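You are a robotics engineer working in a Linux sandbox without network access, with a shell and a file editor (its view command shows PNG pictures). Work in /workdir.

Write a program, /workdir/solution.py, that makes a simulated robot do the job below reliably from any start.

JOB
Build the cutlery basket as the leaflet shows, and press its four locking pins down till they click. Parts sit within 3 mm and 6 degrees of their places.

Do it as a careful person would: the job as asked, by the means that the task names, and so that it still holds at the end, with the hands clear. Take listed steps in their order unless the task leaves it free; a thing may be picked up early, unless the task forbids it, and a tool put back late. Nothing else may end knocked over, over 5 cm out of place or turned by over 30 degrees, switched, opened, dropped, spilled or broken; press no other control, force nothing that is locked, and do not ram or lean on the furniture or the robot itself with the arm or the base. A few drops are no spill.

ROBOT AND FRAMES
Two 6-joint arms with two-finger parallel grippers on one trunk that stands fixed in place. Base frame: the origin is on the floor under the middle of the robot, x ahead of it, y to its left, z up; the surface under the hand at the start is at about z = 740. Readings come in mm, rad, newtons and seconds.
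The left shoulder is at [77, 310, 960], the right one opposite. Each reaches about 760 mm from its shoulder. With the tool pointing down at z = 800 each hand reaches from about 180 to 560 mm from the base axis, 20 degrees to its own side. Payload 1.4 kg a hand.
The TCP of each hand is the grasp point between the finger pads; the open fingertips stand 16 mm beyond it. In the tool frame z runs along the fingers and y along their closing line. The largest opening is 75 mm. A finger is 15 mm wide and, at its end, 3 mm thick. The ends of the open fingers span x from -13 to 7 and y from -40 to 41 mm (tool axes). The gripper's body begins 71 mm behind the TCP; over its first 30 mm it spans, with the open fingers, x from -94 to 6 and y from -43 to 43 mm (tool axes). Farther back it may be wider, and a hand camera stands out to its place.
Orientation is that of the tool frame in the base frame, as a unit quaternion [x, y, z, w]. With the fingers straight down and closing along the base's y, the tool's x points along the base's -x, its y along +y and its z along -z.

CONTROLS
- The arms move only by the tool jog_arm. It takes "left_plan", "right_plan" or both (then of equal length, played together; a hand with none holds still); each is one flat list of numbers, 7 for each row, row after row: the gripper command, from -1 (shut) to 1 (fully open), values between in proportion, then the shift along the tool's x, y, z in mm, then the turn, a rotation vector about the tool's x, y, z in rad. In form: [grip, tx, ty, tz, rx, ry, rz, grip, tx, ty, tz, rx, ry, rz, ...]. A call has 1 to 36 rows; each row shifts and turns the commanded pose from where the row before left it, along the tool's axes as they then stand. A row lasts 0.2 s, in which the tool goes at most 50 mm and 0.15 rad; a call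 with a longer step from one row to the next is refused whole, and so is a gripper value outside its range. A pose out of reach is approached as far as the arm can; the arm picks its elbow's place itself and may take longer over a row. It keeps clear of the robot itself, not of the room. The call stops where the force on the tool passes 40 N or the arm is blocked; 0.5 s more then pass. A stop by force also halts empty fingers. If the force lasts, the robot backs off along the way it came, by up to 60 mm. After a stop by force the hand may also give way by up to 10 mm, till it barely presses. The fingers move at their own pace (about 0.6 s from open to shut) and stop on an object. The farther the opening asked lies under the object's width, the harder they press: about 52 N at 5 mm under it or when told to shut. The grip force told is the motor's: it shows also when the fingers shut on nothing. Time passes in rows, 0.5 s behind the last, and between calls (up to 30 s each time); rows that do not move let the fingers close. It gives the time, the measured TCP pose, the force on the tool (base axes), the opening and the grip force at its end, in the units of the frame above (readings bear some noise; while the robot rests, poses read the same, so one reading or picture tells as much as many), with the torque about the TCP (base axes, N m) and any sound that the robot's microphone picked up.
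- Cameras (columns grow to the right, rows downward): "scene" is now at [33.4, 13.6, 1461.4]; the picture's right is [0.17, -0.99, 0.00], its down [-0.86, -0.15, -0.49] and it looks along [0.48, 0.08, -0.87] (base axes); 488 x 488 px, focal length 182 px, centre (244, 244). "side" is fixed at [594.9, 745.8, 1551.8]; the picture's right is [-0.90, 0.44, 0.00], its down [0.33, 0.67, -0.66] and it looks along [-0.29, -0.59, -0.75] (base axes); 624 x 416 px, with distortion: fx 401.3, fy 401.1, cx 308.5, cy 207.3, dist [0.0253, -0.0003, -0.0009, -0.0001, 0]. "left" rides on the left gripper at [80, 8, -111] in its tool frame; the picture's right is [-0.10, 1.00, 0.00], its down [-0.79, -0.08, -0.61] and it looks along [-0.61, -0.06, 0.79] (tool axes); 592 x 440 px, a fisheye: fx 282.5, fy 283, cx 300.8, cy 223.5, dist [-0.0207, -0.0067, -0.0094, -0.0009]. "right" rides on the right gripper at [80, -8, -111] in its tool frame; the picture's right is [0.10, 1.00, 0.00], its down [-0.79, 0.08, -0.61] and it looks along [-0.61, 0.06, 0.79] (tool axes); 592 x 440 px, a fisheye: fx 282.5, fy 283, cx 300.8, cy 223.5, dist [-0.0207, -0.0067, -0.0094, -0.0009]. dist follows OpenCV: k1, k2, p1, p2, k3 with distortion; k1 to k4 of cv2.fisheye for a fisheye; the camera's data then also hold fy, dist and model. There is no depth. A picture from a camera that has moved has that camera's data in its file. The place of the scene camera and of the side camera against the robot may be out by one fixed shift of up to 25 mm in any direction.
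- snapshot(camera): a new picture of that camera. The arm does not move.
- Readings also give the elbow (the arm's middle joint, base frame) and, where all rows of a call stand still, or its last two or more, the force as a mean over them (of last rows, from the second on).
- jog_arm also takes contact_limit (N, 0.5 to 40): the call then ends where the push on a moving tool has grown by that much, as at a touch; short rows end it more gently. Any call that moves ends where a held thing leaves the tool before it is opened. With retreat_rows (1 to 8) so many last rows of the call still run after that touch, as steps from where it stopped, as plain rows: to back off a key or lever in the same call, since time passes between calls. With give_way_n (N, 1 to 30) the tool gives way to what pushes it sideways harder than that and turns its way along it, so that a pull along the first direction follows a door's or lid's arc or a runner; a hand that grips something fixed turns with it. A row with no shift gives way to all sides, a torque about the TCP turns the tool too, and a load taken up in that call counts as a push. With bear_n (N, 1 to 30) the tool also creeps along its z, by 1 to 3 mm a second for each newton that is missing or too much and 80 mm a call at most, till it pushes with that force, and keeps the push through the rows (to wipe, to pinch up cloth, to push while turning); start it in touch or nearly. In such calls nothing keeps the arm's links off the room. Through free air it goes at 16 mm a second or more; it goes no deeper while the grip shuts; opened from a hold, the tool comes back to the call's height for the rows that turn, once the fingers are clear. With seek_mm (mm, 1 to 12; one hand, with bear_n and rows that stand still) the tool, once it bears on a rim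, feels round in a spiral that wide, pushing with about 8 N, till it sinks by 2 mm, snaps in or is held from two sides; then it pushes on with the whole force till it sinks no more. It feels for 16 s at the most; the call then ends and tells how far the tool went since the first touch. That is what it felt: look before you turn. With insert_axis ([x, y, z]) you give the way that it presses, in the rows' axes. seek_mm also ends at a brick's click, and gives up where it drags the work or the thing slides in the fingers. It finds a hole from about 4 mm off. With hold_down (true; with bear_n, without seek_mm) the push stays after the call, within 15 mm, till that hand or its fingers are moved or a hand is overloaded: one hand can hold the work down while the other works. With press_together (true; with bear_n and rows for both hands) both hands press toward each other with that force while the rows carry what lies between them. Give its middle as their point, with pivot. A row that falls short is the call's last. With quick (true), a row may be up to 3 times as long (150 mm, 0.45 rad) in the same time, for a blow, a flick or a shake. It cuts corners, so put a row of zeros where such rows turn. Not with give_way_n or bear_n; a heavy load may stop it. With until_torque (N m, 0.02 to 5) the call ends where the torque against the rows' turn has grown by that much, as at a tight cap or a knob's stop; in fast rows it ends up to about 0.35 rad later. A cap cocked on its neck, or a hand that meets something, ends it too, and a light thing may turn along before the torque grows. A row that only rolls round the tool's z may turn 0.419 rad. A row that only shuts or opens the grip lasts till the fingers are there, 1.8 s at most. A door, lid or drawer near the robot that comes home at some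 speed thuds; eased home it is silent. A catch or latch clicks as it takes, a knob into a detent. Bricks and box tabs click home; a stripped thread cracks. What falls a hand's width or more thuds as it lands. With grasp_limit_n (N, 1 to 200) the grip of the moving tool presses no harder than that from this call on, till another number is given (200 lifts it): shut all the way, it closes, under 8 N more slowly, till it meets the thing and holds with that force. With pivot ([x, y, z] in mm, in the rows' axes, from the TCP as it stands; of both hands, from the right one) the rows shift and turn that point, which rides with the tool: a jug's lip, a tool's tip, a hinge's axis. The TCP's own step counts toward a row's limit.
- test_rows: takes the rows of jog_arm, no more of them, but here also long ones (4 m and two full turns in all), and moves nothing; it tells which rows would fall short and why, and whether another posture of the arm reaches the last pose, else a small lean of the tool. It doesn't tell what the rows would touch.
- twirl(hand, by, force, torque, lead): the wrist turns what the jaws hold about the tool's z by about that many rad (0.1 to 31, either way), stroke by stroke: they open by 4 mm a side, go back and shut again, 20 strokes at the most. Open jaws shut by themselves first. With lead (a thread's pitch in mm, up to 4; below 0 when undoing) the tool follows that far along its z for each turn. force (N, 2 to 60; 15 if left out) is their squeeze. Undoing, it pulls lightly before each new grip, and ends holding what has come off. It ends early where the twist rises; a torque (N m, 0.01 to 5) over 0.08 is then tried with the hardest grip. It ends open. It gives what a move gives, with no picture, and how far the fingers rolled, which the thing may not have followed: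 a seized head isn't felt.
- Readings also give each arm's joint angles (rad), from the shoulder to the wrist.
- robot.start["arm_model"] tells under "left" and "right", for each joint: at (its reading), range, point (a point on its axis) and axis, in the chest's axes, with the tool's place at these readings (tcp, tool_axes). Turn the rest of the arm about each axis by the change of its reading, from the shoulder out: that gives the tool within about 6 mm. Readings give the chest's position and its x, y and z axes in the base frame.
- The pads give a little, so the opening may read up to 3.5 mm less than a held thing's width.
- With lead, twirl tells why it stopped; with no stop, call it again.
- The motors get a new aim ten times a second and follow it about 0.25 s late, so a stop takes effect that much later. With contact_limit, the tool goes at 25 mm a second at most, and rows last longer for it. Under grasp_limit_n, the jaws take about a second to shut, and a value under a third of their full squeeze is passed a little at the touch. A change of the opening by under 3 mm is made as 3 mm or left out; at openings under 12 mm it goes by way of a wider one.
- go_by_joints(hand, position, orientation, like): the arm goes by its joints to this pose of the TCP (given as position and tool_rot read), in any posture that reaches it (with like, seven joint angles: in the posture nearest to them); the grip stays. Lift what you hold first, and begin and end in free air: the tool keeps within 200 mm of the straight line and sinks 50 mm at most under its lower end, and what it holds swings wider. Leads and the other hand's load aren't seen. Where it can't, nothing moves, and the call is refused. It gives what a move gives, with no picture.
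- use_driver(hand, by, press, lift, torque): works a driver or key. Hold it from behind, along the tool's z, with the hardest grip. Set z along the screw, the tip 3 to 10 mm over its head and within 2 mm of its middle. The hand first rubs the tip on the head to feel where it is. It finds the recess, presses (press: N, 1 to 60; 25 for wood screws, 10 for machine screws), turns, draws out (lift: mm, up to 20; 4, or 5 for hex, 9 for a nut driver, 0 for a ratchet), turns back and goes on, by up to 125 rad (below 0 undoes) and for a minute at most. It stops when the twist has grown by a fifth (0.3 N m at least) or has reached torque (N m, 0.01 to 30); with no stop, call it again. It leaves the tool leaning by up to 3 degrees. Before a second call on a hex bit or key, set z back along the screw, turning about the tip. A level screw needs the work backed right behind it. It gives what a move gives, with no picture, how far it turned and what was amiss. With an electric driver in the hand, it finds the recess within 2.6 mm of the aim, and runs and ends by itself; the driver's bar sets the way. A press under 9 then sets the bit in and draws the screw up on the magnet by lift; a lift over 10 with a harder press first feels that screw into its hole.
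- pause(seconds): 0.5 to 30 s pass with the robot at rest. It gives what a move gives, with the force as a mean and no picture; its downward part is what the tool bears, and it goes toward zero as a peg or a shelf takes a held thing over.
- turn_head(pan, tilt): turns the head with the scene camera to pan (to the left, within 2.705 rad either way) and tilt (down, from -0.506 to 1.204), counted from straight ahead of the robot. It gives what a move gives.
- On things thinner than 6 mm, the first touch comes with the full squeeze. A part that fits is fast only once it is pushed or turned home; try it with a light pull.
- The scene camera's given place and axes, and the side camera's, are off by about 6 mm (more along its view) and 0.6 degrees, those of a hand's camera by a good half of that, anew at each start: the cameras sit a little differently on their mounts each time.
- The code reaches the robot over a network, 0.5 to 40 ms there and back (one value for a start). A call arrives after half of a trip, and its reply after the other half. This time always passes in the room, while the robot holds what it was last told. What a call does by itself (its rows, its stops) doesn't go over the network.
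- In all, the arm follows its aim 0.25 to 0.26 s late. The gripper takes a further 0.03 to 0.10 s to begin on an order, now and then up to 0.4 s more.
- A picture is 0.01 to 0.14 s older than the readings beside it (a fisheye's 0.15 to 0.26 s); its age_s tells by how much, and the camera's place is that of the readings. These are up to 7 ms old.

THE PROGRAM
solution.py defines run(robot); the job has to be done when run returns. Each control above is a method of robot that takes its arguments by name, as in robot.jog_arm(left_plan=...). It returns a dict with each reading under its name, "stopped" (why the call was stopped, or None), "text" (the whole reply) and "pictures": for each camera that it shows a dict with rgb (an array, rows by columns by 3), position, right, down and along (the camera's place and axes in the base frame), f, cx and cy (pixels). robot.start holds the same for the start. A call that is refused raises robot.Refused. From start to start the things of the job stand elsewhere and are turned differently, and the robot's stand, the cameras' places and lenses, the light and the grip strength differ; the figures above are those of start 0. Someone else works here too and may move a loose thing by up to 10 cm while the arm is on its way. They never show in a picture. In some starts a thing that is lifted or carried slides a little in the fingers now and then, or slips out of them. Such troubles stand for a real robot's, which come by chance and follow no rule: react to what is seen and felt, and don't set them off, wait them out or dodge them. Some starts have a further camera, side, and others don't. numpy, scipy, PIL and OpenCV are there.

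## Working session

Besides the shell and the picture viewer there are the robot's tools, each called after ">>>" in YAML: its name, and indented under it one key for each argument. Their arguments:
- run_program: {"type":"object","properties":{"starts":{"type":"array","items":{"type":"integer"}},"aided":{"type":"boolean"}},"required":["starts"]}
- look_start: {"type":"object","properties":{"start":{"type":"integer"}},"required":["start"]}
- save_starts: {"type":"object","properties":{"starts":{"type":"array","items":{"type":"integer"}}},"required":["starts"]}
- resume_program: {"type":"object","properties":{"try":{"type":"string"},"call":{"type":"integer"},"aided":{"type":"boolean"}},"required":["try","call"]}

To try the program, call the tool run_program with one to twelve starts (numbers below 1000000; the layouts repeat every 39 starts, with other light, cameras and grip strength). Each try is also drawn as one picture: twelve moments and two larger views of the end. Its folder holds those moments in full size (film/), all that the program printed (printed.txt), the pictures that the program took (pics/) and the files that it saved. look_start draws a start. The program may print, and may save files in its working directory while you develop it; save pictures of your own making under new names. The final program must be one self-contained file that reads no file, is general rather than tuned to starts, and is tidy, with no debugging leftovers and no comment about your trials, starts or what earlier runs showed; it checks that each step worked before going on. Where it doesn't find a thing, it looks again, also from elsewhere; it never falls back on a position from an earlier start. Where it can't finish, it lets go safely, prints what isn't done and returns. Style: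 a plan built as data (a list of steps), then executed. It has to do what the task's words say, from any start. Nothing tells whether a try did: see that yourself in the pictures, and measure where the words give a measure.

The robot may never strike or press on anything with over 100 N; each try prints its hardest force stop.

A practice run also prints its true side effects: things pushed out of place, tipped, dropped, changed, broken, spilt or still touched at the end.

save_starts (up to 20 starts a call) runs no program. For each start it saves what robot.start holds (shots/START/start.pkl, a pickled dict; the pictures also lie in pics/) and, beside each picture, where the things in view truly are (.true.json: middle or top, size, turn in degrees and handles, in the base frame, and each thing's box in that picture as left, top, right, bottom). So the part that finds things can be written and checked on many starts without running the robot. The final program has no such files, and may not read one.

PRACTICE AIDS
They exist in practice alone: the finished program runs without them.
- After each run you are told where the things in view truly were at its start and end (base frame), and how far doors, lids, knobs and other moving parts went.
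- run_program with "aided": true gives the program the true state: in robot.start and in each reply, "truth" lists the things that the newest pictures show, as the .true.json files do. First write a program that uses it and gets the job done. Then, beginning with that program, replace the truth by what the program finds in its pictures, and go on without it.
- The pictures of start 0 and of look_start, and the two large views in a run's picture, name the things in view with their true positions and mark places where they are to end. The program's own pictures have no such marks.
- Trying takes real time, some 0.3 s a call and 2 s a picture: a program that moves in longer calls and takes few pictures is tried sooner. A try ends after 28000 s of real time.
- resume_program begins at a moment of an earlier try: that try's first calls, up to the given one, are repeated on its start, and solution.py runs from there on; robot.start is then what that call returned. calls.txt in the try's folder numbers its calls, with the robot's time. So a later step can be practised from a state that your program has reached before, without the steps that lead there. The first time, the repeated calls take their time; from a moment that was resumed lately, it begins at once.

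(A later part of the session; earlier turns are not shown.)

>>> run_program:
  starts: [38,0,1,2,4,5,9,14,22,26,30,34]
  aided: true

```text
start 38: the program ran to its end; ended at 1073 s after 607 calls; force stops 0; side effects: none; picture: runs/016_start38/film.png
truly, at the start (base frame, mm): cutlery basket middle [386.0, -84.0, 775.0], turned -76.0 degrees; long divider middle [406.0, 225.0, 782.0], turned 5.0 degrees; long divider middle [410.0, 180.0, 782.0], turned 5.0 degrees; short divider middle [395.0, 359.0, 782.0], turned 5.0 degrees; short divider middle [398.0, 314.0, 782.0], turned 5.0 degrees; short divider middle [402.0, 269.0, 782.0], turned 5.0 degrees; top rail middle [373.0, -431.0, 751.0], turned 0.0 degrees; corner post middle [298.0, -404.0, 784.0], turned -90.0 degrees; corner post middle [348.0, -404.0, 784.0], turned -90.0 degrees; corner post middle [398.0, -404.0, 784.0], turned -90.0 degrees; corner post middle [448.0, -405.0, 784.0], turned -90.0 degrees; locking pin middle [299.0, -456.0, 797.0], turned -90.0 degrees; locking pin middle [348.0, -458.0, 797.0], turned -90.0 degrees; locking pin middle [398.0, -457.0, 797.0], turned -90.0 degrees; locking pin middle [448.0, -459.0, 797.0], turned -90.0 degrees; divider tray middle [402.0, 269.0, 752.0], turned -85.0 degrees
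truly, at the end (base frame, mm): cutlery basket middle [330.0, -54.0, 775.0], turned -90.0 degrees; long divider middle [363.0, -53.0, 783.0], turned -90.0 degrees; long divider middle [297.0, -54.0, 783.0], turned -90.0 degrees; short divider middle [331.0, -53.0, 783.0], turned 0.0 degrees; short divider middle [331.0, -120.0, 783.0], turned 0.0 degrees; short divider middle [330.0, 14.0, 783.0], turned 0.0 degrees; top rail middle [331.0, -54.0, 862.0], turned 90.0 degrees; corner post middle [422.0, -179.0, 832.0], turned -5.0 degrees; corner post middle [421.0, 73.0, 832.0], turned 23.0 degrees; corner post middle [239.0, 72.0, 832.0], turned -5.0 degrees; corner post middle [240.0, -180.0, 832.0], turned -88.0 degrees; locking pin middle [239.0, 72.0, 835.0], turned 28.0 degrees; locking pin middle [240.0, -180.0, 835.0], turned -15.0 degrees; locking pin middle [422.0, -179.0, 835.0], turned -61.0 degrees; locking pin middle [421.0, 73.0, 836.0], turned -30.0 degrees; rail tray middle [373.0, -431.0, 762.0], turned -90.0 degrees
Setback: the basket has slipped out
Setback: the left arm was stopped in row 6 (left hand): the held thing left the tool; the commanded pose is now the measured one
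The basket is built and its four pins are locked.
1073.3 215 2111

start 0: the program ran to its end; ended at 1056 s after 562 calls; force stops 0; side effects: none; picture: runs/016_start0/film.png
truly, at the start (base frame, mm): cutlery basket middle [445.0, 51.0, 775.0], turned 177.0 degrees; long divider middle [412.0, 372.0, 782.0], turned -1.0 degrees; long divider middle [411.0, 327.0, 782.0], turned -1.0 degrees; short divider middle [413.0, 507.0, 782.0], turned -1.0 degrees; short divider middle [413.0, 462.0, 782.0], turned -1.0 degrees; short divider middle [412.0, 417.0, 782.0], turned -1.0 degrees; top rail middle [435.0, -240.0, 751.0], turned 0.0 degrees; corner post middle [360.0, -213.0, 784.0], turned -90.0 degrees; corner post middle [547.0, -84.0, 780.0], turned 150.0 degrees; corner post middle [460.0, -213.0, 784.0], turned -90.0 degrees; corner post middle [593.0, -93.0, 775.0], turned -141.0 degrees; locking pin middle [361.0, -269.0, 797.0], turned -90.0 degrees; locking pin middle [410.0, -269.0, 797.0], turned -90.0 degrees; locking pin middle [460.0, -269.0, 797.0], turned -90.0 degrees; locking pin middle [511.0, -267.0, 797.0], turned -90.0 degrees; rail tray middle [435.0, -240.0, 762.0], turned -90.0 degrees
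truly, at the end (base frame, mm): cutlery basket middle [369.0, 31.0, 775.0], turned -179.0 degrees; long divider middle [368.0, 64.0, 783.0], turned 1.0 degrees; long divider middle [369.0, -2.0, 783.0], turned 1.0 degrees; short divider middle [301.0, 30.0, 783.0], turned -89.0 degrees; short divider middle [368.0, 31.0, 783.0], turned -89.0 degrees; short divider middle [436.0, 32.0, 783.0], turned -89.0 degrees; top rail middle [368.0, 31.0, 862.0], turned 1.0 degrees; corner post middle [496.0, -58.0, 832.0], turned -134.0 degrees; corner post middle [493.0, 124.0, 832.0], turned 13.0 degrees; corner post middle [241.0, 120.0, 832.0], turned -109.0 degrees; corner post middle [244.0, -63.0, 832.0], turned 159.0 degrees; locking pin middle [493.0, 124.0, 836.0], turned -60.0 degrees; locking pin middle [244.0, -62.0, 835.0], turned -45.0 degrees; locking pin middle [241.0, 120.0, 835.0], turned -15.0 degrees; locking pin middle [496.0, -58.0, 835.0], turned -75.0 degrees; divider tray middle [412.0, 417.0, 752.0], turned -91.0 degrees
Setback: the basket has slipped out
The basket is built and its four pins are locked.
1055.9 182 2080

start 1: the program ran to its end; ended at 938 s after 479 calls; force stops 0; side effects: none; picture: runs/016_start1/film.png
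truly, at the start (base frame, mm): cutlery basket middle [491.0, -43.0, 775.0], turned 170.0 degrees; long divider middle [453.0, 208.0, 782.0], turned -3.0 degrees; long divider middle [450.0, 163.0, 782.0], turned -3.0 degrees; short divider middle [461.0, 343.0, 782.0], turned -3.0 degrees; short divider middle [458.0, 298.0, 782.0], turned -3.0 degrees; short divider middle [455.0, 253.0, 782.0], turned -3.0 degrees; top rail middle [435.0, -340.0, 751.0], turned 0.0 degrees; corner post middle [360.0, -313.0, 784.0], turned -90.0 degrees; corner post middle [410.0, -313.0, 784.0], turned -90.0 degrees; corner post middle [460.0, -313.0, 784.0], turned -90.0 degrees; corner post middle [517.0, -261.0, 765.0], turned 45.0 degrees; locking pin middle [360.0, -369.0, 797.0], turned -90.0 degrees; locking pin middle [410.0, -369.0, 797.0], turned -90.0 degrees; locking pin middle [460.0, -369.0, 797.0], turned -90.0 degrees; locking pin middle [511.0, -367.0, 797.0], turned -90.0 degrees; divider tray middle [455.0, 253.0, 752.0], turned -93.0 degrees
truly, at the end (base frame, mm): cutlery basket middle [422.0, -49.0, 775.0], turned 174.0 degrees; long divider middle [426.0, -16.0, 783.0], turned -6.0 degrees; long divider middle [419.0, -82.0, 783.0], turned -6.0 degrees; short divider middle [356.0, -42.0, 783.0], turned -96.0 degrees; short divider middle [423.0, -49.0, 783.0], turned -96.0 degrees; short divider middle [489.0, -56.0, 783.0], turned -96.0 degrees; top rail middle [421.0, -49.0, 862.0], turned -6.0 degrees; corner post middle [537.0, -153.0, 832.0], turned -29.0 degrees; corner post middle [306.0, 55.0, 832.0], turned -74.0 degrees; corner post middle [556.0, 28.0, 832.0], turned -28.0 degrees; corner post middle [287.0, -126.0, 832.0], turned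 -119.0 degrees; locking pin middle [361.0, -369.0, 797.0], turned -90.0 degrees; locking pin middle [410.0, -369.0, 797.0], turned -90.0 degrees; locking pin middle [460.0, -369.0, 797.0], turned -90.0 degrees; locking pin middle [524.0, 0.0, 788.0], turned -82.0 degrees; rail tray middle [435.0, -340.0, 762.0], turned -90.0 degrees
Setback: the fingers have missed the basket
Setback: the basket has slipped out
Setback: the basket isn't where it was
Setback: the basket is lost
Setback: the basket is lost
Setback: the basket is lost
Setback: the basket is lost
Setback: the basket is lost
Setback: the basket is lost
Not done: fit pin 1 of 4; fit pin 2 of 4; fit pin 3 of 4; fit pin 4 of 4; press pin 1 of 4 till it clicks; press pin 2 of 4 till it clicks; press pin 3 of 4 till it clicks; press pin 4 of 4 till it clicks; check the basket; take the hands away
937.5 165 1858

start 2: the program ran to its end; ended at 972 s after 505 calls; force stops 0; side effects: staff tee was pushed out of place; picture: runs/016_start2/film.png
truly, at the start (base frame, mm): cutlery basket middle [359.0, 27.0, 775.0], turned -168.0 degrees; long divider middle [335.0, 313.0, 782.0], turned -1.0 degrees; long divider middle [334.0, 268.0, 782.0], turned -1.0 degrees; short divider middle [337.0, 447.0, 782.0], turned -1.0 degrees; short divider middle [337.0, 402.0, 782.0], turned -1.0 degrees; short divider middle [336.0, 357.0, 782.0], turned -1.0 degrees; top rail middle [333.0, -286.0, 751.0], turned -5.0 degrees; corner post middle [261.0, -253.0, 784.0], turned -95.0 degrees; corner post middle [466.0, -147.0, 775.0], turned 107.0 degrees; corner post middle [360.0, -261.0, 784.0], turned -95.0 degrees; corner post middle [461.0, -252.0, 771.0], turned -39.0 degrees; locking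 pin middle [257.0, -308.0, 797.0], turned -95.0 degrees; locking pin middle [306.0, -312.0, 797.0], turned -95.0 degrees; locking pin middle [356.0, -316.0, 797.0], turned -95.0 degrees; locking pin middle [407.0, -319.0, 797.0], turned -95.0 degrees; rail tray middle [333.0, -286.0, 762.0], turned -95.0 degrees
truly, at the end (base frame, mm): cutlery basket middle [525.0, 147.0, 775.0], turned -156.0 degrees; long divider middle [511.0, 177.0, 783.0], turned 24.0 degrees; long divider middle [539.0, 116.0, 783.0], turned 24.0 degrees; short divider middle [464.0, 119.0, 783.0], turned -66.0 degrees; short divider middle [525.0, 146.0, 783.0], turned -66.0 degrees; short divider middle [586.0, 174.0, 783.0], turned -66.0 degrees; top rail middle [527.0, 148.0, 862.0], turned 24.0 degrees; corner post middle [603.0, 283.0, 832.0], turned -43.0 degrees; corner post middle [678.0, 117.0, 832.0], turned 138.0 degrees; corner post middle [449.0, 14.0, 832.0], turned -44.0 degrees; corner post middle [374.0, 179.0, 832.0], turned 47.0 degrees; locking pin middle [353.0, 81.0, 754.0], turned -99.0 degrees; locking pin middle [308.0, -309.0, 797.0], turned -93.0 degrees; locking pin middle [358.0, -316.0, 797.0], turned -94.0 degrees; locking pin middle [678.0, 116.0, 843.0], turned -48.0 degrees; rail tray middle [333.0, -286.0, 762.0], turned -94.0 degrees
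Setback: the pin isn't where it was
Setback: the basket isn't where it was
Setback: the basket is lost
Setback: the basket is lost
Setback: the basket is lost
Setback: the basket is lost
Setback: the basket is lost
Not done: fit pin 2 of 4; fit pin 3 of 4; fit pin 4 of 4; press pin 1 of 4 till it clicks; press pin 2 of 4 till it clicks; press pin 3 of 4 till it clicks; press pin 4 of 4 till it clicks; check the basket; take the hands away
971.7 171 2232

start 4: the program ran to its end; ended at 1116 s after 595 calls; force stops 0; side effects: none; picture: runs/016_start4/film.png
truly, at the start (base frame, mm): cutlery basket middle [386.0, 82.0, 775.0], turned -175.0 degrees; long divider middle [436.0, 324.0, 782.0], turned -2.0 degrees; long divider middle [434.0, 279.0, 782.0], turned -2.0 degrees; short divider middle [440.0, 459.0, 782.0], turned -2.0 degrees; short divider middle [439.0, 414.0, 782.0], turned -2.0 degrees; short divider middle [437.0, 369.0, 782.0], turned -2.0 degrees; top rail middle [441.0, -246.0, 751.0], turned 5.0 degrees; corner post middle [364.0, -226.0, 784.0], turned -85.0 degrees; corner post middle [366.0, -88.0, 751.0], turned -39.0 degrees; corner post middle [586.0, -58.0, 751.0], turned 172.0 degrees; corner post middle [555.0, -64.0, 751.0], turned 0.0 degrees; locking pin middle [369.0, -281.0, 797.0], turned -85.0 degrees; locking pin middle [419.0, -277.0, 797.0], turned -85.0 degrees; locking pin middle [468.0, -273.0, 797.0], turned -85.0 degrees; locking pin middle [519.0, -267.0, 797.0], turned -85.0 degrees; divider tray middle [437.0, 369.0, 752.0], turned -92.0 degrees
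truly, at the end (base frame, mm): cutlery basket middle [479.0, 6.0, 775.0], turned -171.0 degrees; long divider middle [473.0, 39.0, 783.0], turned 9.0 degrees; long divider middle [484.0, -26.0, 783.0], turned 9.0 degrees; short divider middle [412.0, -5.0, 783.0], turned -81.0 degrees; short divider middle [479.0, 7.0, 783.0], turned -81.0 degrees; short divider middle [545.0, 17.0, 783.0], turned -81.0 degrees; top rail middle [479.0, 7.0, 862.0], turned 9.0 degrees; corner post middle [589.0, 116.0, 832.0], turned -26.0 degrees; corner post middle [618.0, -64.0, 832.0], turned 169.0 degrees; corner post middle [340.0, 76.0, 832.0], turned 167.0 degrees; corner post middle [369.0, -103.0, 832.0], turned 75.0 degrees; locking pin middle [460.0, -65.0, 779.0], turned -138.0 degrees; locking pin middle [420.0, -278.0, 797.0], turned -85.0 degrees; locking pin middle [588.0, -119.0, 755.0], turned -96.0 degrees; locking pin middle [618.0, -63.0, 835.0], turned -52.0 degrees; divider tray middle [437.0, 369.0, 752.0], turned -92.0 degrees
Setback: the basket isn't where it was
Setback: the basket is lost
Setback: the basket is lost
Setback: the basket is lost
Setback: the basket is lost
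Setback: the basket is lost
Setback: the basket is lost
Not done: fit pin 2 of 4; fit pin 3 of 4; fit pin 4 of 4; press pin 1 of 4 till it clicks; press pin 2 of 4 till it clicks; press pin 3 of 4 till it clicks; press pin 4 of 4 till it clicks; check the basket; take the hands away
1116.0 222 2547

start 5: the program ran to its end; ended at 1181 s after 621 calls; force stops 0; side effects: none; picture: runs/016_start5/film.png
truly, at the start (base frame, mm): cutlery basket middle [358.0, 14.0, 775.0], turned -171.0 degrees; long divider middle [351.0, 277.0, 782.0], turned 8.0 degrees; long divider middle [358.0, 233.0, 782.0], turned 8.0 degrees; short divider middle [332.0, 411.0, 782.0], turned 8.0 degrees; short divider middle [339.0, 367.0, 782.0], turned 8.0 degrees; short divider middle [345.0, 322.0, 782.0], turned 8.0 degrees; top rail middle [335.0, -290.0, 751.0], turned 0.0 degrees; corner post middle [260.0, -263.0, 784.0], turned -90.0 degrees; corner post middle [361.0, -124.0, 751.0], turned -47.0 degrees; corner post middle [307.0, -367.0, 764.0], turned 45.0 degrees; corner post middle [491.0, -145.0, 775.0], turned 111.0 degrees; locking pin middle [261.0, -319.0, 797.0], turned -90.0 degrees; locking pin middle [310.0, -319.0, 797.0], turned -90.0 degrees; locking pin middle [360.0, -319.0, 797.0], turned -90.0 degrees; locking pin middle [411.0, -317.0, 797.0], turned -90.0 degrees; divider tray middle [345.0, 322.0, 752.0], turned -82.0 degrees
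truly, at the end (base frame, mm): cutlery basket middle [364.0, 23.0, 775.0], turned -167.0 degrees; long divider middle [371.0, -10.0, 783.0], turned 13.0 degrees; long divider middle [357.0, 55.0, 783.0], turned 13.0 degrees; short divider middle [299.0, 8.0, 783.0], turned -77.0 degrees; short divider middle [364.0, 23.0, 783.0], turned -77.0 degrees; short divider middle [430.0, 37.0, 783.0], turned -78.0 degrees; top rail middle [365.0, 23.0, 862.0], turned 12.0 degrees; corner post middle [221.0, 85.0, 832.0], turned -143.0 degrees; corner post middle [468.0, 138.0, 832.0], turned 79.0 degrees; corner post middle [507.0, -39.0, 832.0], turned 109.0 degrees; corner post middle [260.0, -93.0, 832.0], turned 170.0 degrees; locking pin middle [262.0, -319.0, 797.0], turned -90.0 degrees; locking pin middle [311.0, -319.0, 797.0], turned -90.0 degrees; locking pin middle [533.0, -118.0, 748.0], turned 16.0 degrees; locking pin middle [507.0, -39.0, 835.0], turned -63.0 degrees; rail tray middle [335.0, -290.0, 762.0], turned -90.0 degrees
Setback: the fingers don't get round the post
Setback: the fingers don't get round the post
Setback: the left arm was stopped in row 6 (left hand): the held thing left the tool; the commanded pose is now the measured one
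Setback: the right arm was stopped in row 9 (right hand): the arm was blocked (hand on something outside); the commanded pose is now the measured one
Setback: the pin isn't where it was
Setback: the pin is lost
Setback: the pin is lost
Setback: the pin is lost
Setback: the pin is lost
Setback: the pin is lost
Setback: the pin is lost
Not done: fit pin 2 of 4; fit pin 3 of 4; fit pin 4 of 4; press pin 1 of 4 till it clicks; press pin 2 of 4 till it clicks; press pin 3 of 4 till it clicks; press pin 4 of 4 till it clicks; check the basket; take the hands away
1181.4 217 2428

start 9: the program ran to its end; ended at 953 s after 509 calls; force stops 0; side effects: none; picture: runs/016_start9/film.png
truly, at the start (base frame, mm): cutlery basket middle [601.0, -28.0, 775.0], turned -96.0 degrees; long divider middle [520.0, 241.0, 782.0], turned -3.0 degrees; long divider middle [518.0, 196.0, 782.0], turned -3.0 degrees; short divider middle [527.0, 376.0, 782.0], turned -3.0 degrees; short divider middle [525.0, 331.0, 782.0], turned -3.0 degrees; short divider middle [523.0, 286.0, 782.0], turned -3.0 degrees; top rail middle [535.0, -340.0, 751.0], turned 0.0 degrees; corner post middle [409.0, -365.0, 772.0], turned 141.0 degrees; corner post middle [456.0, -261.0, 765.0], turned 171.0 degrees; corner post middle [418.0, -244.0, 769.0], turned 173.0 degrees; corner post middle [736.0, -224.0, 766.0], turned 34.0 degrees; locking pin middle [460.0, -369.0, 797.0], turned -90.0 degrees; locking pin middle [510.0, -369.0, 797.0], turned -90.0 degrees; locking pin middle [560.0, -369.0, 797.0], turned -90.0 degrees; locking pin middle [611.0, -367.0, 797.0], turned -90.0 degrees; divider tray middle [523.0, 286.0, 752.0], turned -93.0 degrees
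truly, at the end (base frame, mm): cutlery basket middle [431.0, -26.0, 775.0], turned -82.0 degrees; long divider middle [463.0, -21.0, 783.0], turned -82.0 degrees; long divider middle [398.0, -30.0, 783.0], turned -82.0 degrees; short divider middle [422.0, 41.0, 783.0], turned 8.0 degrees; short divider middle [431.0, -25.0, 783.0], turned 8.0 degrees; short divider middle [440.0, -92.0, 783.0], turned 8.0 degrees; top rail middle [535.0, -341.0, 751.0], turned 0.0 degrees; corner post middle [538.0, -139.0, 832.0], turned -75.0 degrees; corner post middle [504.0, 112.0, 832.0], turned 46.0 degrees; corner post middle [358.0, -163.0, 832.0], turned 90.0 degrees; corner post middle [737.0, -224.0, 766.0], turned 34.0 degrees; locking pin middle [461.0, -369.0, 797.0], turned -90.0 degrees; locking pin middle [510.0, -369.0, 797.0], turned -90.0 degrees; locking pin middle [560.0, -369.0, 797.0], turned -90.0 degrees; locking pin middle [611.0, -367.0, 797.0], turned -90.0 degrees; rail tray middle [535.0, -340.0, 762.0], turned -90.0 degrees
Setback: the fingers have missed the basket
Setback: the fingers have missed the basket
Setback: the fingers have missed the basket
Setback: the fingers have missed the basket
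Setback: no hand can take a post to its seat
Setback: no hand can take a post to its seat
Setback: no hand can take a post to its seat
Setback: no hand can take a post to its seat
Setback: no hand can take a post to its seat
Setback: no hand can take a post to its seat
Setback: no hand can take a post to its seat
Not done: fit post 4 of 4; fit rail 1 of 1; fit pin 1 of 4; fit pin 2 of 4; fit pin 3 of 4; fit pin 4 of 4; press pin 1 of 4 till it clicks; press pin 2 of 4 till it clicks; press pin 3 of 4 till it clicks; press pin 4 of 4 till it clicks; check the basket; take the hands away
953.4 182 1968

start 14: the program ran to its end; ended at 872 s after 407 calls; force stops 0; side effects: none; picture: runs/016_start14/film.png
truly, at the start (base frame, mm): cutlery basket middle [387.0, -67.0, 775.0], turned 3.0 degrees; long divider middle [371.0, 204.0, 782.0], turned 2.0 degrees; long divider middle [372.0, 159.0, 782.0], turned 2.0 degrees; short divider middle [365.0, 339.0, 782.0], turned 2.0 degrees; short divider middle [367.0, 294.0, 782.0], turned 2.0 degrees; short divider middle [369.0, 249.0, 782.0], turned 2.0 degrees; top rail middle [378.0, -395.0, 751.0], turned 6.0 degrees; corner post middle [301.0, -376.0, 784.0], turned -84.0 degrees; corner post middle [365.0, -243.0, 751.0], turned 115.0 degrees; corner post middle [400.0, -365.0, 784.0], turned -84.0 degrees; corner post middle [570.0, -277.0, 763.0], turned -78.0 degrees; locking pin middle [308.0, -432.0, 797.0], turned -84.0 degrees; locking pin middle [357.0, -426.0, 797.0], turned -84.0 degrees; locking pin middle [406.0, -421.0, 797.0], turned -84.0 degrees; locking pin middle [457.0, -413.0, 797.0], turned -84.0 degrees; divider tray middle [369.0, 249.0, 752.0], turned -88.0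 degrees
truly, at the end (base frame, mm): cutlery basket middle [387.0, -67.0, 775.0], turned 3.0 degrees; long divider middle [385.0, -34.0, 783.0], turned 4.0 degrees; long divider middle [389.0, -100.0, 783.0], turned 4.0 degrees; short divider middle [320.0, -72.0, 783.0], turned -86.0 degrees; short divider middle [387.0, -67.0, 783.0], turned -87.0 degrees; short divider middle [453.0, -63.0, 783.0], turned -87.0 degrees; top rail middle [381.0, -394.0, 751.0], turned 6.0 degrees; corner post middle [315.0, -386.0, 787.0], turned -80.0 degrees; corner post middle [518.0, -150.0, 832.0], turned -64.0 degrees; corner post middle [507.0, 31.0, 832.0], turned -19.0 degrees; corner post middle [266.0, -166.0, 832.0], turned -107.0 degrees; locking pin middle [313.0, -432.0, 797.0], turned -85.0 degrees; locking pin middle [361.0, -428.0, 797.0], turned -85.0 degrees; locking pin middle [412.0, -424.0, 797.0], turned -87.0 degrees; locking pin middle [464.0, -418.0, 797.0], turned -85.0 degrees; rail tray middle [385.0, -397.0, 762.0], turned -84.0 degrees
Setback: the post isn't where it was
Setback: the right arm fell short of its aim
Setback: the post isn't where it was
Setback: the right arm finds no free way
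Setback: no hand can take a post to its seat
Setback: no hand can take a post to its seat
Setback: no hand can take a post to its seat
Setback: no hand can take a post to its seat
Not done: fit post 4 of 4; fit rail 1 of 1; fit pin 1 of 4; fit pin 2 of 4; fit pin 3 of 4; fit pin 4 of 4; press pin 1 of 4 till it clicks; press pin 2 of 4 till it clicks; press pin 3 of 4 till it clicks; press pin 4 of 4 till it clicks; check the basket; take the hands away
871.8 145 1742

start 22: the program ran to its end; ended at 1458 s after 812 calls; force stops 0; side effects: none; picture: runs/016_start22/film.png
truly, at the start (base frame, mm): cutlery basket middle [438.0, -66.0, 775.0], turned 16.0 degrees; long divider middle [425.0, 239.0, 782.0], turned 1.0 degrees; long divider middle [426.0, 194.0, 782.0], turned 1.0 degrees; short divider middle [422.0, 374.0, 782.0], turned 1.0 degrees; short divider middle [423.0, 329.0, 782.0], turned 1.0 degrees; short divider middle [424.0, 284.0, 782.0], turned 1.0 degrees; top rail middle [435.0, -390.0, 751.0], turned 0.0 degrees; corner post middle [360.0, -363.0, 784.0], turned -90.0 degrees; corner post middle [410.0, -363.0, 784.0], turned -90.0 degrees; corner post middle [437.0, -219.0, 751.0], turned 0.0 degrees; corner post middle [516.0, -219.0, 751.0], turned 12.0 degrees; locking pin middle [360.0, -419.0, 797.0], turned -90.0 degrees; locking pin middle [410.0, -419.0, 797.0], turned -90.0 degrees; locking pin middle [460.0, -419.0, 797.0], turned -90.0 degrees; locking pin middle [511.0, -417.0, 797.0], turned -90.0 degrees; divider tray middle [424.0, 284.0, 752.0], turned -89.0 degrees
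truly, at the end (base frame, mm): cutlery basket middle [345.0, -25.0, 775.0], turned 89.0 degrees; long divider middle [378.0, -25.0, 783.0], turned -91.0 degrees; long divider middle [312.0, -24.0, 783.0], turned -91.0 degrees; short divider middle [343.0, -91.0, 783.0], turned -1.0 degrees; short divider middle [346.0, 43.0, 783.0], turned -1.0 degrees; short divider middle [345.0, -25.0, 783.0], turned -1.0 degrees; top rail middle [345.0, -26.0, 862.0], turned 89.0 degrees; corner post middle [434.0, -153.0, 832.0], turned -1.0 degrees; corner post middle [256.0, 102.0, 832.0], turned 45.0 degrees; corner post middle [437.0, 99.0, 832.0], turned 73.0 degrees; corner post middle [252.0, -150.0, 832.0], turned -8.0 degrees; locking pin middle [362.0, -419.0, 797.0], turned -90.0 degrees; locking pin middle [412.0, -419.0, 797.0], turned -90.0 degrees; locking pin middle [460.0, -419.0, 797.0], turned -90.0 degrees; locking pin middle [581.0, -222.0, 748.0], turned 110.0 degrees; rail tray middle [435.0, -391.0, 762.0], turned -90.0 degrees
Setback: the fingers don't get round the post
Setback: the fingers don't get round the post
Setback: the post won't go in
Setback: the post won't go in
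Setback: the fingers have missed the basket
Setback: the fingers have missed the basket
Setback: the right arm was stopped in row 7 (right hand): the held thing left the tool; the commanded pose is now the measured one
Setback: the basket has slipped out
Setback: the left arm was stopped in row 7 (left hand): the held thing left the tool; the commanded pose is now the measured one
Setback: the fingers don't get round the post
Setback: the basket isn't where it was
Setback: the basket isn't where it was
Setback: the basket isn't where it was
Setback: the right arm was stopped in row 13 (right hand): the held thing left the tool; the commanded pose is now the measured one
Setback: the pin is lost
Setback: the pin is lost
Setback: the pin is lost
Not done: fit pin 1 of 4; fit pin 2 of 4; fit pin 3 of 4; fit pin 4 of 4; press pin 1 of 4 till it clicks; press pin 2 of 4 till it clicks; press pin 3 of 4 till it clicks; press pin 4 of 4 till it clicks; check the basket; take the hands away
1458.0 293 2888

start 26: the program ran to its end; ended at 403 s after 183 calls; force stops 0; side effects: none; picture: runs/016_start26/film.png
truly, at the start (base frame, mm): cutlery basket middle [536.0, 44.0, 775.0], turned -89.0 degrees; long divider middle [542.0, 314.0, 782.0], turned -7.0 degrees; long divider middle [537.0, 270.0, 782.0], turned -7.0 degrees; short divider middle [557.0, 449.0, 782.0], turned -7.0 degrees; short divider middle [552.0, 404.0, 782.0], turned -7.0 degrees; short divider middle [547.0, 359.0, 782.0], turned -7.0 degrees; top rail middle [535.0, -290.0, 751.0], turned 0.0 degrees; corner post middle [460.0, -263.0, 784.0], turned -90.0 degrees; corner post middle [510.0, -263.0, 784.0], turned -90.0 degrees; corner post middle [575.0, -125.0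, 768.0], turned -120.0 degrees; corner post middle [525.0, -146.0, 775.0], turned 166.0 degrees; locking pin middle [461.0, -319.0, 797.0], turned -90.0 degrees; locking pin middle [510.0, -319.0, 797.0], turned -90.0 degrees; locking pin middle [560.0, -319.0, 797.0], turned -90.0 degrees; locking pin middle [611.0, -317.0, 797.0], turned -90.0 degrees; divider tray middle [547.0, 359.0, 752.0], turned -97.0 degrees
truly, at the end (base frame, mm): cutlery basket middle [462.0, 24.0, 775.0], turned -90.0 degrees; long divider middle [542.0, 314.0, 782.0], turned -7.0 degrees; long divider middle [494.0, 23.0, 783.0], turned -90.0 degrees; short divider middle [557.0, 449.0, 782.0], turned -7.0 degrees; short divider middle [552.0, 404.0, 782.0], turned -7.0 degrees; short divider middle [547.0, 359.0, 782.0], turned -7.0 degrees; top rail middle [535.0, -290.0, 751.0], turned 0.0 degrees; corner post middle [460.0, -263.0, 784.0], turned -90.0 degrees; corner post middle [510.0, -263.0, 784.0], turned -90.0 degrees; corner post middle [609.0, -264.0, 784.0], turned 109.0 degrees; corner post middle [559.0, -262.0, 784.0], turned -163.0 degrees; locking pin middle [461.0, -319.0, 797.0], turned -90.0 degrees; locking pin middle [510.0, -319.0, 797.0], turned -90.0 degrees; locking pin middle [560.0, -319.0, 797.0], turned -90.0 degrees; locking pin middle [611.0, -317.0, 797.0], turned -90.0 degrees; divider tray middle [547.0, 359.0, 752.0], turned -97.0 degrees
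Setback: the basket has slipped out
Setback: the long divider isn't where it was
Setback: the long divider is lost
Setback: the long divider is lost
Setback: the long divider is lost
Setback: the long divider is lost
Setback: the long divider is lost
Setback: the long divider is lost
Not done: fit long divider 2 of 2; fit short divider 1 of 3; fit short divider 2 of 3; fit short divider 3 of 3; fit post 1 of 4; fit post 2 of 4; fit post 3 of 4; fit post 4 of 4; fit rail 1 of 1; fit pin 1 of 4; fit pin 2 of 4; fit pin 3 of 4; fit pin 4 of 4; press pin 1 of 4 till it clicks; press pin 2 of 4 till it clicks; press pin 3 of 4 till it clicks; press pin 4 of 4 till it clicks; check the basket; take the hands away
403.4 64 779

start 30: the program ran to its end; ended at 639 s after 314 calls; force stops 0; side effects: none; picture: runs/016_start30/film.png
truly, at the start (base frame, mm): cutlery basket middle [530.0, 90.0, 775.0], turned -84.0 degrees; long divider middle [492.0, 379.0, 782.0], turned 5.0 degrees; long divider middle [495.0, 334.0, 782.0], turned 5.0 degrees; short divider middle [480.0, 514.0, 782.0], turned 5.0 degrees; short divider middle [484.0, 469.0, 782.0], turned 5.0 degrees; short divider middle [488.0, 424.0, 782.0], turned 5.0 degrees; top rail middle [497.0, -236.0, 751.0], turned 2.0 degrees; corner post middle [421.0, -212.0, 784.0], turned -88.0 degrees; corner post middle [426.0, -68.0, 751.0], turned -178.0 degrees; corner post middle [576.0, -73.0, 776.0], turned -99.0 degrees; corner post middle [571.0, -207.0, 784.0], turned -88.0 degrees; locking pin middle [424.0, -267.0, 797.0], turned -88.0 degrees; locking pin middle [474.0, -266.0, 797.0], turned -88.0 degrees; locking pin middle [523.0, -264.0, 797.0], turned -88.0 degrees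; locking pin middle [575.0, -261.0, 797.0], turned -88.0 degrees; divider tray middle [488.0, 424.0, 752.0], turned -85.0 degrees
truly, at the end (base frame, mm): cutlery basket middle [365.0, 43.0, 775.0], turned -93.0 degrees; long divider middle [331.0, 45.0, 783.0], turned -93.0 degrees; long divider middle [398.0, 40.0, 783.0], turned -93.0 degrees; short divider middle [480.0, 514.0, 782.0], turned 5.0 degrees; short divider middle [484.0, 469.0, 782.0], turned 5.0 degrees; short divider middle [488.0, 424.0, 782.0], turned 5.0 degrees; top rail middle [498.0, -236.0, 751.0], turned 2.0 degrees; corner post middle [421.0, -212.0, 784.0], turned -88.0 degrees; corner post middle [573.0, -207.0, 784.0], turned -126.0 degrees; corner post middle [473.0, -211.0, 784.0], turned 159.0 degrees; corner post middle [522.0, -208.0, 784.0], turned -86.0 degrees; locking pin middle [424.0, -267.0, 797.0], turned -88.0 degrees; locking pin middle [474.0, -266.0, 797.0], turned -88.0 degrees; locking pin middle [524.0, -264.0, 797.0], turned -88.0 degrees; locking pin middle [575.0, -261.0, 797.0], turned -88.0 degrees; divider tray middle [488.0, 424.0, 752.0], turned -85.0 degrees
Setback: the fingers don't get round the post
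Setback: the basket has slipped out
Setback: the basket isn't where it was
Setback: the long divider isn't where it was
Setback: the long divider is lost
Setback: the long divider is lost
Setback: the long divider is lost
Setback: the long divider is lost
Setback: the long divider is lost
Not done: fit long divider 2 of 2; fit short divider 1 of 3; fit short divider 2 of 3; fit short divider 3 of 3; fit post 1 of 4; fit post 2 of 4; fit post 3 of 4; fit post 4 of 4; fit rail 1 of 1; fit pin 1 of 4; fit pin 2 of 4; fit pin 3 of 4; fit pin 4 of 4; press pin 1 of 4 till it clicks; press pin 2 of 4 till it clicks; press pin 3 of 4 till it clicks; press pin 4 of 4 till it clicks; check the basket; take the hands away
638.8 113 1170

start 34: the program ran to its end; ended at 1137 s after 584 calls; force stops 0; side effects: none; picture: runs/016_start34/film.png
truly, at the start (base frame, mm): cutlery basket middle [491.0, -58.0, 775.0], turned -93.0 degrees; long divider middle [478.0, 211.0, 782.0], turned -5.0 degrees; long divider middle [474.0, 166.0, 782.0], turned -5.0 degrees; short divider middle [490.0, 346.0, 782.0], turned -5.0 degrees; short divider middle [486.0, 301.0, 782.0], turned -5.0 degrees; short divider middle [482.0, 256.0, 782.0], turned -5.0 degrees; top rail middle [493.0, -379.0, 751.0], turned 1.0 degrees; corner post middle [418.0, -354.0, 784.0], turned -89.0 degrees; corner post middle [364.0, -263.0, 755.0], turned 92.0 degrees; corner post middle [518.0, -351.0, 784.0], turned -89.0 degrees; corner post middle [696.0, -301.0, 759.0], turned -80.0 degrees; locking pin middle [420.0, -409.0, 797.0], turned -89.0 degrees; locking pin middle [469.0, -408.0, 797.0], turned -89.0 degrees; locking pin middle [519.0, -407.0, 797.0], turned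 -89.0 degrees; locking pin middle [570.0, -404.0, 797.0], turned -89.0 degrees; divider tray middle [482.0, 256.0, 752.0], turned -95.0 degrees
truly, at the end (base frame, mm): cutlery basket middle [400.0, -51.0, 775.0], turned -90.0 degrees; long divider middle [433.0, -51.0, 783.0], turned -90.0 degrees; long divider middle [367.0, -51.0, 783.0], turned -90.0 degrees; short divider middle [400.0, -118.0, 783.0], turned 0.0 degrees; short divider middle [400.0, -51.0, 783.0], turned 0.0 degrees; short divider middle [400.0, 16.0, 783.0], turned 0.0 degrees; top rail middle [400.0, -51.0, 862.0], turned 90.0 degrees; corner post middle [492.0, -176.0, 832.0], turned -1.0 degrees; corner post middle [310.0, -178.0, 832.0], turned -38.0 degrees; corner post middle [491.0, 76.0, 832.0], turned -44.0 degrees; corner post middle [309.0, 74.0, 832.0], turned -172.0 degrees; locking pin middle [425.0, -414.0, 797.0], turned -88.0 degrees; locking pin middle [477.0, -412.0, 797.0], turned -89.0 degrees; locking pin middle [564.0, -319.0, 752.0], turned 64.0 degrees; locking pin middle [577.0, -408.0, 797.0], turned -88.0 degrees; rail tray middle [499.0, -383.0, 762.0], turned -88.0 degrees
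Setback: the basket has slipped out
Setback: the basket isn't where it was
Setback: the basket isn't where it was
Setback: the basket isn't where it was
Setback: the basket isn't where it was
Setback: the right arm was stopped in row 19 (right hand): the held thing left the tool; the commanded pose is now the measured one
Setback: the pin is lost
Setback: the pin is lost
Not done: fit pin 1 of 4; fit pin 2 of 4; fit pin 3 of 4; fit pin 4 of 4; press pin 1 of 4 till it clicks; press pin 2 of 4 till it clicks; press pin 3 of 4 till it clicks; press pin 4 of 4 till it clicks; check the basket; take the hands away
1136.5 208 2233
```

```bash
cd /workdir/runs; grep -n "TRUEMOVE\|PRINT\|TEXT" 016_start4/log.txt | cut -c1-200 | head -30; echo; n=$(grep -n "TAKE pin" 016_start4/log.txt | head -1 | cut -d: -f1); tail -n +$n 016_start4/log.txt | cut -c1-250 | head -70
```

```text
373:[826|442]   TRUEMOVE cutlery basket [386.  82. 775.] [383.  80. 775.]
394:[863|463]   TEXT heard: snap
431:[917|503]   TRUEMOVE cutlery basket [383.  80. 775.] [383.  75. 775.]
435:[922|506]   TRUEMOVE cutlery basket [383.  75. 775.] [385.  73. 775.]
446:[935|517]   TRUEMOVE cutlery basket [385.  73. 775.] [385.  77. 775.]
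450:[940|520]   TRUEMOVE cutlery basket [385.  77. 775.] [386.  80. 775.]
457:[951|528]   TRUEMOVE cutlery basket [386.  80. 775.] [406.  89. 775.]
470:[981|541] PRINT Setback: the basket isn't where it was
476:[992|546] PRINT Setback: the basket is lost
484:[1014|555] PRINT Setback: the basket is lost
492:[1035|564] PRINT Setback: the basket is lost
500:[1057|573] PRINT Setback: the basket is lost
508:[1081|582] PRINT Setback: the basket is lost
516:[1102|591] PRINT Setback: the basket is lost
517:[1102|591] PRINT Not done: fit pin 2 of 4; fit pin 3 of 4; fit pin 4 of 4; press pin 1 of 4 till it clicks; press pin 2 of 4 till it clicks; press pin 3 of 4 till it clicks; press pin 4 of 4 till 
519:[1116|595] PRINT 1116.0 222 2547

[781|416] TAKE pin right cost 2.7 at [ 522.5 -264.8  749.1] tool z [0.62, 0.06, -0.78] phi -40 grip [-6.2  0.  92.7] 40 q [0.1 0.5 1.9 0.1 1.6 0. ]
[790|419]   v150 r ba:24/0.32! pi:49/0.86 t-e [-1.1 -1.1 -1.1] tilt 2
[792|420]   run 0 [-4.7 -2.5 -5.8] 
[792|421]   v151 r ba:28/0.44! ra:23/0.22! pi:44/0.85 t-e [-1.1 -1.1 -1.1] tilt 2
[795|422]   run 0 [-1.2  0.2 -0.8] 
[795|423]   v152 r ba:27/0.39! pi:42/0.82 t-e [-1.2 -1.2 -1.1] tilt 2
[799|424]   run 22 [-0.9  0.1 -0.7] 
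[800|425]   grip 0 22.4
[802|426] FIT pin seat [522.    4.  797.9] basket
[806|428]   v153 r ba:100/0.68(1.5) pi*:70/0.68 rel [ -1.9  -3.3 114.3] sd [0.7 0.6 0.7] in [55.8 -0.2 74. ] t-e [-1.2 -0.5 -0.9] tilt 1
[808|429]   run 0 [2.6 2.5 0.5] 
[808|430]   v154 r ba:117/0.61(2.3) pi*:70/0.68 rel [-3.6  0.4 86.2] sd [0.6 0.5 0.6] in [55.9 -0.2 73.3] t-e [-0.2  0.2 -0.9] tilt 2
[811|431]   run 0 [-0.4  0.3 -1.8] 
[811|432]   v155 r ba:110/0.65 pi*:70/0.60 rel [-0.1  0.  89. ] sd [0.5 0.4 0.6] in [56.3 -0.3 72.7] t-e [ 0.5  0.5 -1.6] tilt 1
[814|433]   run 9 [-0.9 -0.2 -1.6] 
[816|434]   push 3 [520.4   2.  858.4] F [0.3 0.3 0.2]
[816|435]   v156 r ba:115/0.64(1.6) pi*:59/0.65 rel [-0.9 -0.8 71.5] sd [0.9 0.7 0.6] in [56.6 -0.3 72.1] t-e [-0.1  0.7 -2.1] tilt 1
[817|436]   push 8 [514.8  -2.2 851.8] F [1.  0.8 2.8]
[821|438]   push 8 [511.7  -2.3 792.6] F [-2.4 -1.6 11.8]
[823|439]   push 0 [513.   -0.9 794.3] F [-2.6 -0.6  4.5]
[824|440]   grip 40 39.4
[826|442]   TRUEMOVE cutlery basket [386.  82. 775.] [383.  80. 775.]
[826|442]   v157 r ba:134/0.58(3.5) pi:40/0.81(1.6) le:71/0.68(3.1) rel [-5.2 -2.2  6.6] sd [1.1 0.9 0.5]  t-e [ 2.   0.4 -2.2] tilt 0
[826|442] TAKE pin right cost 2.8 at [ 472.2 -269.4  748.9] tool z [0.64, 0.08, -0.76] phi -40 grip [-6.2  0.  92.7] 40 q [0.  0.3 2.2 0.  1.5 0. ]
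[831|444]   v158 r ba:68/0.44(1.5) ra:91/0.30! raT:147/0.84(2.5) pi:44/0.86 t-e [-0.5 -0.8 -0.8] tilt 3
[834|445]   run 0 [-3.9 -0.6 -2.4] 
[834|446]   v159 r ba:58/0.36! pi:39/0.79 pi:39/0.76(1.5) t-e [-0.5 -0.8 -0.8] tilt 3
[836|447]   run 0 [-0.1  0.5  0.5] 
[836|448]   v160 r ba:63/0.34! pi:34/0.74 t-e [-0.5 -0.7 -0.8] tilt 3
[841|449]   run 22 [0.7 1.4 0.2] 
[842|450]   grip 0 22.4
[844|451] FIT pin seat [520.    2.9 797.7] basket
[848|453]   v161 r ba:83/0.66(2.9) pi*:69/0.71 le:141/0.71(3.4) rel [ -0.7   0.3 118.9] sd [0.7 0.4 0.7] in [54.3  1.9 73.9] t-e [ 0.3 -0.4 -2.4] tilt 2
[850|454]   run 0 [ -5.9  -5.7 -16.2] 
[850|455]   v162 r ba:82/0.62(2.0) pi*:69/0.71 le:139/0.84(1.7) rel [  6.4   7.7 104. ] sd [0.6 0.3 0.6] in [54.4  1.8 73.4] t-e [ 0.3  0.9 -2.6] tilt 3
[853|456]   run 0 [ -4.7  -4.5 -16.5] 
[853|457]   v163 r ba:80/0.68(1.8) pi*:69/0.67 rel [  5.7   5.4 104.1] sd [0.6 0.3 0.5] in [54.4  1.8 73.2] t-e [ 0.3  0.4 -2.6] tilt 2
[856|458]   run 0 [ -4.7  -3.6 -16.2] 
[856|459]   v164 r ba:81/0.65(1.4) pi*:69/0.65 rel [  6.    3.4 104.1] sd [0.6 0.3 0.5] in [54.4  1.8 73. ] t-e [ 0.2  0.4 -2.6] tilt 2
[858|460]   run 0 [ -5.9  -4.2 -16.4] 
[858|461]   v165 r ba:80/0.69(1.3) pi*:69/0.62 rel [  7.3   4.  103.7] sd [0.5 0.3 0.5] in [54.5  1.8 72.9] t-e [-0.   0.1 -2.2] tilt 1
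[861|462]   run 9 [ -8.4  -5.1 -28.2] 
[863|463]   TEXT heard: snap
[863|463]   push 3 [528.    5.8 884.8] F [-1.6 -0.2 14.2]
[863|464]   v166 r ba:80/0.64(3.9) pi*:63/0.74 pi:36/0.36! rel [11.3  5.8 99.4] sd [1.  0.4 0.5] in [54.6  1.7 72.3] t-e [-1.4  0.6 -2.8] tilt 2
[867|466]   run 0 [ -2.6   2.2 -12.3] 
[867|467]   v167 r ba:88/0.68 pi*:63/0.68(2.1) pi:35/0.34! rel [ 1.  -1.9 99.8] sd [2.2 0.8 0.8] in [56.1  1.7 70.5] t-e [-0.2  0.  -3.3] tilt 2
[870|468]   run 0 [ -0.9   1.7 -12.3] 
[870|469]   v168 r ba:85/0.69 pi*:63/0.68(1.6) pi:34/0.34! rel [ 0.  -2.2 99.7] sd [1.9 0.7 0.7] in [57.4  1.6 69.2] t-e [ 0.9  0.5 -3.2] tilt 2
[872|470]   run 0 [ -1.9   1.3 -12.1] 
[872|471]   v169 r ba:83/0.67 pi*:63/0.69(1.1) pi:34/0.34! rel [ 1.5 -1.8 99.6] sd [1.7 0.7 0.7] in [58.2  1.4 68.4] t-e [ 0.8  1.2 -3.1] tilt 2
[875|472]   run 0 [ -2.2   1.1 -12. ] 
[875|473]   v170 r ba:80/0.70 pi*:63/0.75 pi:34/0.33! rel [ 2.  -1.3 99.3] sd [1.5 0.6 0.6] in [58.9  1.3 67.8] t-e [ 0.5  0.9 -2.8] tilt 2
[880|475]   v171 l ba:114/0.65(1.5) pi*:42/0.66 pi:36/0.30! rel [ 4.2  0.1 98.6] sd [0.4 0.5 0.5] in [58.8  1.3 68.6] t-e [ 0.2 -0.3 -2. ] tilt 3
[883|476]   run 9 [-10.6  -3.2 -24.6] 
[885|477]   push 3 [529.8   2.7 884.2] F [-0.1 -0.6 13. ]
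[885|478]   v172 r ba:73/0.71(2.7) pi*:63/0.76(1.3) pi:37/0.28! rel [13.5  3.4 99.2] sd [1.  0.4 0.4] in [58.5  1.2 67.4] t-e [-4.7 -1.  -2.6] tilt 5
[885|479]   v173 l ba:81/0.57(1.0) pi*:43/0.61 pi:35/0.34! rel [ 1.   0.1 98.8] sd [0.8 0.7 4. ] in [67.7  1.1 58.3] t-e [-1.   0.3 -1.9] tilt 5
[887|481]   v174 l ba:105/0.62 pi*:43/0.71 pi:36/0.29! rel [ -4.2   5.3 100.9] sd [1.  0.9 4.3] in [67.9  1.1 58. ] t-e [-1.8 -0.5 -3.7] tilt 8
[890|482]   run 0 [-4.5 -9.9 -7.1] 
[890|483]   v175 r ba:54/0.67(1.7) pi*:61/0.79(1.5) pi:35/0.21! rel [ 6.9 10.4 93.4] sd [0.7 0.4 0.5] in [68.7  0.  58.6] t-e [-1.1  0.6 -0.8] tilt 4
[892|484]   run 0 [ -4.3  -0.6 -10.1] 
[892|485]   v176 r ba:56/0.67 pi*:63/0.79 pi:35/0.25! rel [ 5.8  0.4 97.3] sd [0.6 0.4 0.3] in [69.  -0.  58.4] t-e [-0.9  0.7 -0.7] tilt 3
[895|486]   run 0 [-3.3 -1.5 -9.9] 
[895|487]   v177 r ba:53/0.70 pi*:64/0.81 pi:35/0.30! rel [ 5.4  1.2 97.4] sd [0.6 0.3 0.3] in [69.1 -0.  58.4] t-e [-0.6  0.3 -0.8] tilt 2
[898|488]   run 0 [-6.9 -2.2 -9.5] 
[898|489]   v178 r ba:49/0.70 pi*:64/0.78 pi:35/0.27! rel [ 9.   2.  97.4] sd [0.6 0.3 0.3] in [69.1  0.  58.2] t-e [-0.5  0.5 -0.8] tilt 3
[902|490]   run 9 [-13.3  -5.2  -8.3] 
[903|491]   push 3 [531.9   4.2 868. ] F [-0.9 -1.  12.5]
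[903|492]   v179 r ba:55/0.67(3.5) pi*:54/0.82 pi:38/0.20! rel [16.1  5.4 82.5] sd [1.  0.5 0.4] in [69.3  0.  57.6] t-e [ 0.8  0.9 -0.8] tilt 3
```

```bash
cd /workdir/runs; for s in 0 9 38; do echo "== $s"; awk '/TAKE basket/{f=1} /TAKE long/{f=0} f' 016_start$s/log.txt | grep -v "  run\|TRUEMOVE" | cut -c1-170 | head -24; done
```

```text
== 0
[178|84] TAKE basket left cost 1.7 at [445.6  51.1 740. ] tool z [0.0, -0.0, -1.0] phi 0 grip [-37.  99.  58.] 36 q [0.4 0.7 1.6 0.8 1.5 0.3]
[193|87]   v31 l ba:260/0.69(2.9) 
[195|89]   v32 l ba:178/0.61(2.3) 
[201|91]   grip 0 10.5
[205|93] PRINT Setback: the basket has slipped out
[206|94]   grip 42 41.7
[207|95]   grip 32 31.8
[207|95] SEEK basket [370.6  32.2 759.2]
[217|98]   v33 r ba:178/0.61(2.3) le:25/0.89(2.5) t-e [  1.4  -2.  -19. ] tilt 0
[221|100]   v34 r ba:178/0.61(2.3) po:22/0.38! t-e [  1.5  -2.1 -19.1] tilt 0
[221|100] FOUND basket [374.   28.7 740.5]
== 9
[296|123] TAKE basket right cost 2.5 at [606.9 -30.5 740.1] tool z [0.03, 0.26, -0.97] phi -15 grip [-38.4  99.   58.7] 36 q [ 0.5  1.1  0.9  1.1  1.3 -0.9]
[306|125]   v45 r ba:269/0.62(2.9) t-e [-0.1 -2.1  0.8] tilt 0
[308|127]   v46 r ba:227/0.58(1.0) t-e [-0.1 -1.8  0.9] tilt 0
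[311|129]   v47 r ba:217/0.56 t-e [-0.2 -1.5  0.9] tilt 0
[317|131]   grip 0 5.8
[317|131] PRINT Setback: the fingers have missed the basket
[318|132]   grip 32 31.7
[321|134]   grip 75.0 74.9
[321|134] TAKE basket right cost 3.1 at [606.7 -30.7 739.6] tool z [0.5, -0.05, -0.87] phi 0 grip [134.   -6.3  58.9] 36 q [0.3 1.  1.2 0.5 1.7 0.4]
[327|136]   v48 r ba:298/0.52(3.4) t-e [-0.2 -1.7  0.2] tilt 0
[329|138]   v49 r ba:296/0.47(3.8) t-e [ 0.2 -1.4  0.4] tilt 0
[335|140]   grip 0 5.8
[335|140] PRINT Setback: the fingers have missed the basket
[336|141]   grip 32 31.7
[339|143]   grip 75.0 74.9
[339|143] TAKE basket left cost 3.6 at [607.6 -30.7 740. ] tool z [-0.05, -0.5, -0.87] phi -30 grip [-40.3 -99.   58.9] 36 q [ 0.5  1.1  0.9  1.   1.  -1.2]
[352|146]   v50 l ba:267/0.65 ra:129/0.66(3.1) le:42/0.81(1.9) 
[354|148]   v51 l ba:281/0.51(2.2) ra:94/0.74(1.8) 
[357|150]   v52 l ba:275/0.51(1.3) 
[360|152]   v53 l ba:279/0.55(1.7) 
[365|154]   grip 0 5.8
[365|154] PRINT Setback: the fingers have missed the basket
[366|155]   grip 32 31.7
[367|156]   grip 32 31.7
== 38
[60|24] TAKE basket right cost 2.1 at [386.1 -84.  740. ] tool z [0.0, 0.0, -1.0] phi 0 grip [134.  -3.  58.] 36 q [ 0.2  0.7  1.6  0.9  1.6 -0. ]
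[67|26]   v10 r ba:328/0.74(2.5) lo:23/0.95(2.1) le:30/0.96(2.3) t-e [ 1.6 -1.8 -0.7] tilt 0
[70|28]   v11 r ba:217/0.70(1.2) t-e [ 1.6 -1.5 -0.4] tilt 0
[75|30]   grip 0 10.3
[80|32] PRINT Setback: the basket has slipped out
[81|33]   grip 32 31.9
[82|34]   grip 75.0 74.9
[82|34] SEEK basket [331.6 -54.2 757.5]
[85|36]   v12 r ba:217/0.70(1.2) pi:21/0.94(2.4) 
[88|38]   v13 r ba:217/0.70(1.2) 
[88|38] FOUND basket [333.5 -48.3 740.5]
```

```bash
cd /workdir; cat dev/mont.py; ls runs/016_start9/pics | head -5; grep -n "" runs/016_start0/calls.txt | sed -n 88,96p | cut -c1-200; python3 - <<'E'
import cv2,numpy as np
a=cv2.imread('/workdir/runs/016_start9/v047.jpg'); b=cv2.imread('/workdir/runs/016_start0/v032.jpg')
c=cv2.imread('/workdir/runs/016_start9/v049.jpg'); d=cv2.imread('/workdir/runs/016_start38/v011.jpg')
cv2.imwrite('/tmp/m.png',np.vstack([np.hstack([a,b]),np.hstack([c,d])]))
E
```

```text
import cv2,numpy as np,sys
def mont(ims,cols,out,scale=1,labels=None):
    ims=[cv2.imread(i) if isinstance(i,str) else i for i in ims]
    if scale!=1: ims=[cv2.resize(i,None,fx=scale,fy=scale,interpolation=cv2.INTER_CUBIC if scale>1 else cv2.INTER_AREA) for i in ims]
    h=max(i.shape[0] for i in ims); w=max(i.shape[1] for i in ims); rows=(len(ims)+cols-1)//cols
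    o=np.zeros((h*rows,w*cols,3),np.uint8)
    for k,i in enumerate(ims):
        if i.ndim==2: i=cv2.cvtColor(i,cv2.COLOR_GRAY2BGR)
        y,x=k//cols*h,k%cols*w
        o[y:y+i.shape[0],x:x+i.shape[1]]=i
        if labels: cv2.putText(o,str(labels[k]),(x+3,y+14),0,0.5,(0,255,255),1)
    cv2.imwrite(out,o)
if __name__=='__main__':
    mont(sys.argv[4:],int(sys.argv[2]),sys.argv[1],float(sys.argv[3]),[a.split('/')[-1][:-4] for a in sys.argv[4:]])
000_left.json
000_left.png
000_right.json
000_right.png
000_scene.json
88:88 195.3 s jog_arm
89:89 195.3 s snapshot
90:90 199.7 s jog_arm
91:91 200.8 s jog_arm
92:92 202.8 s jog_arm
93:93 205.2 s jog_arm
94:94 206.1 s jog_arm
95:95 207.2 s jog_arm
96:96 212.0 s jog_arm
```

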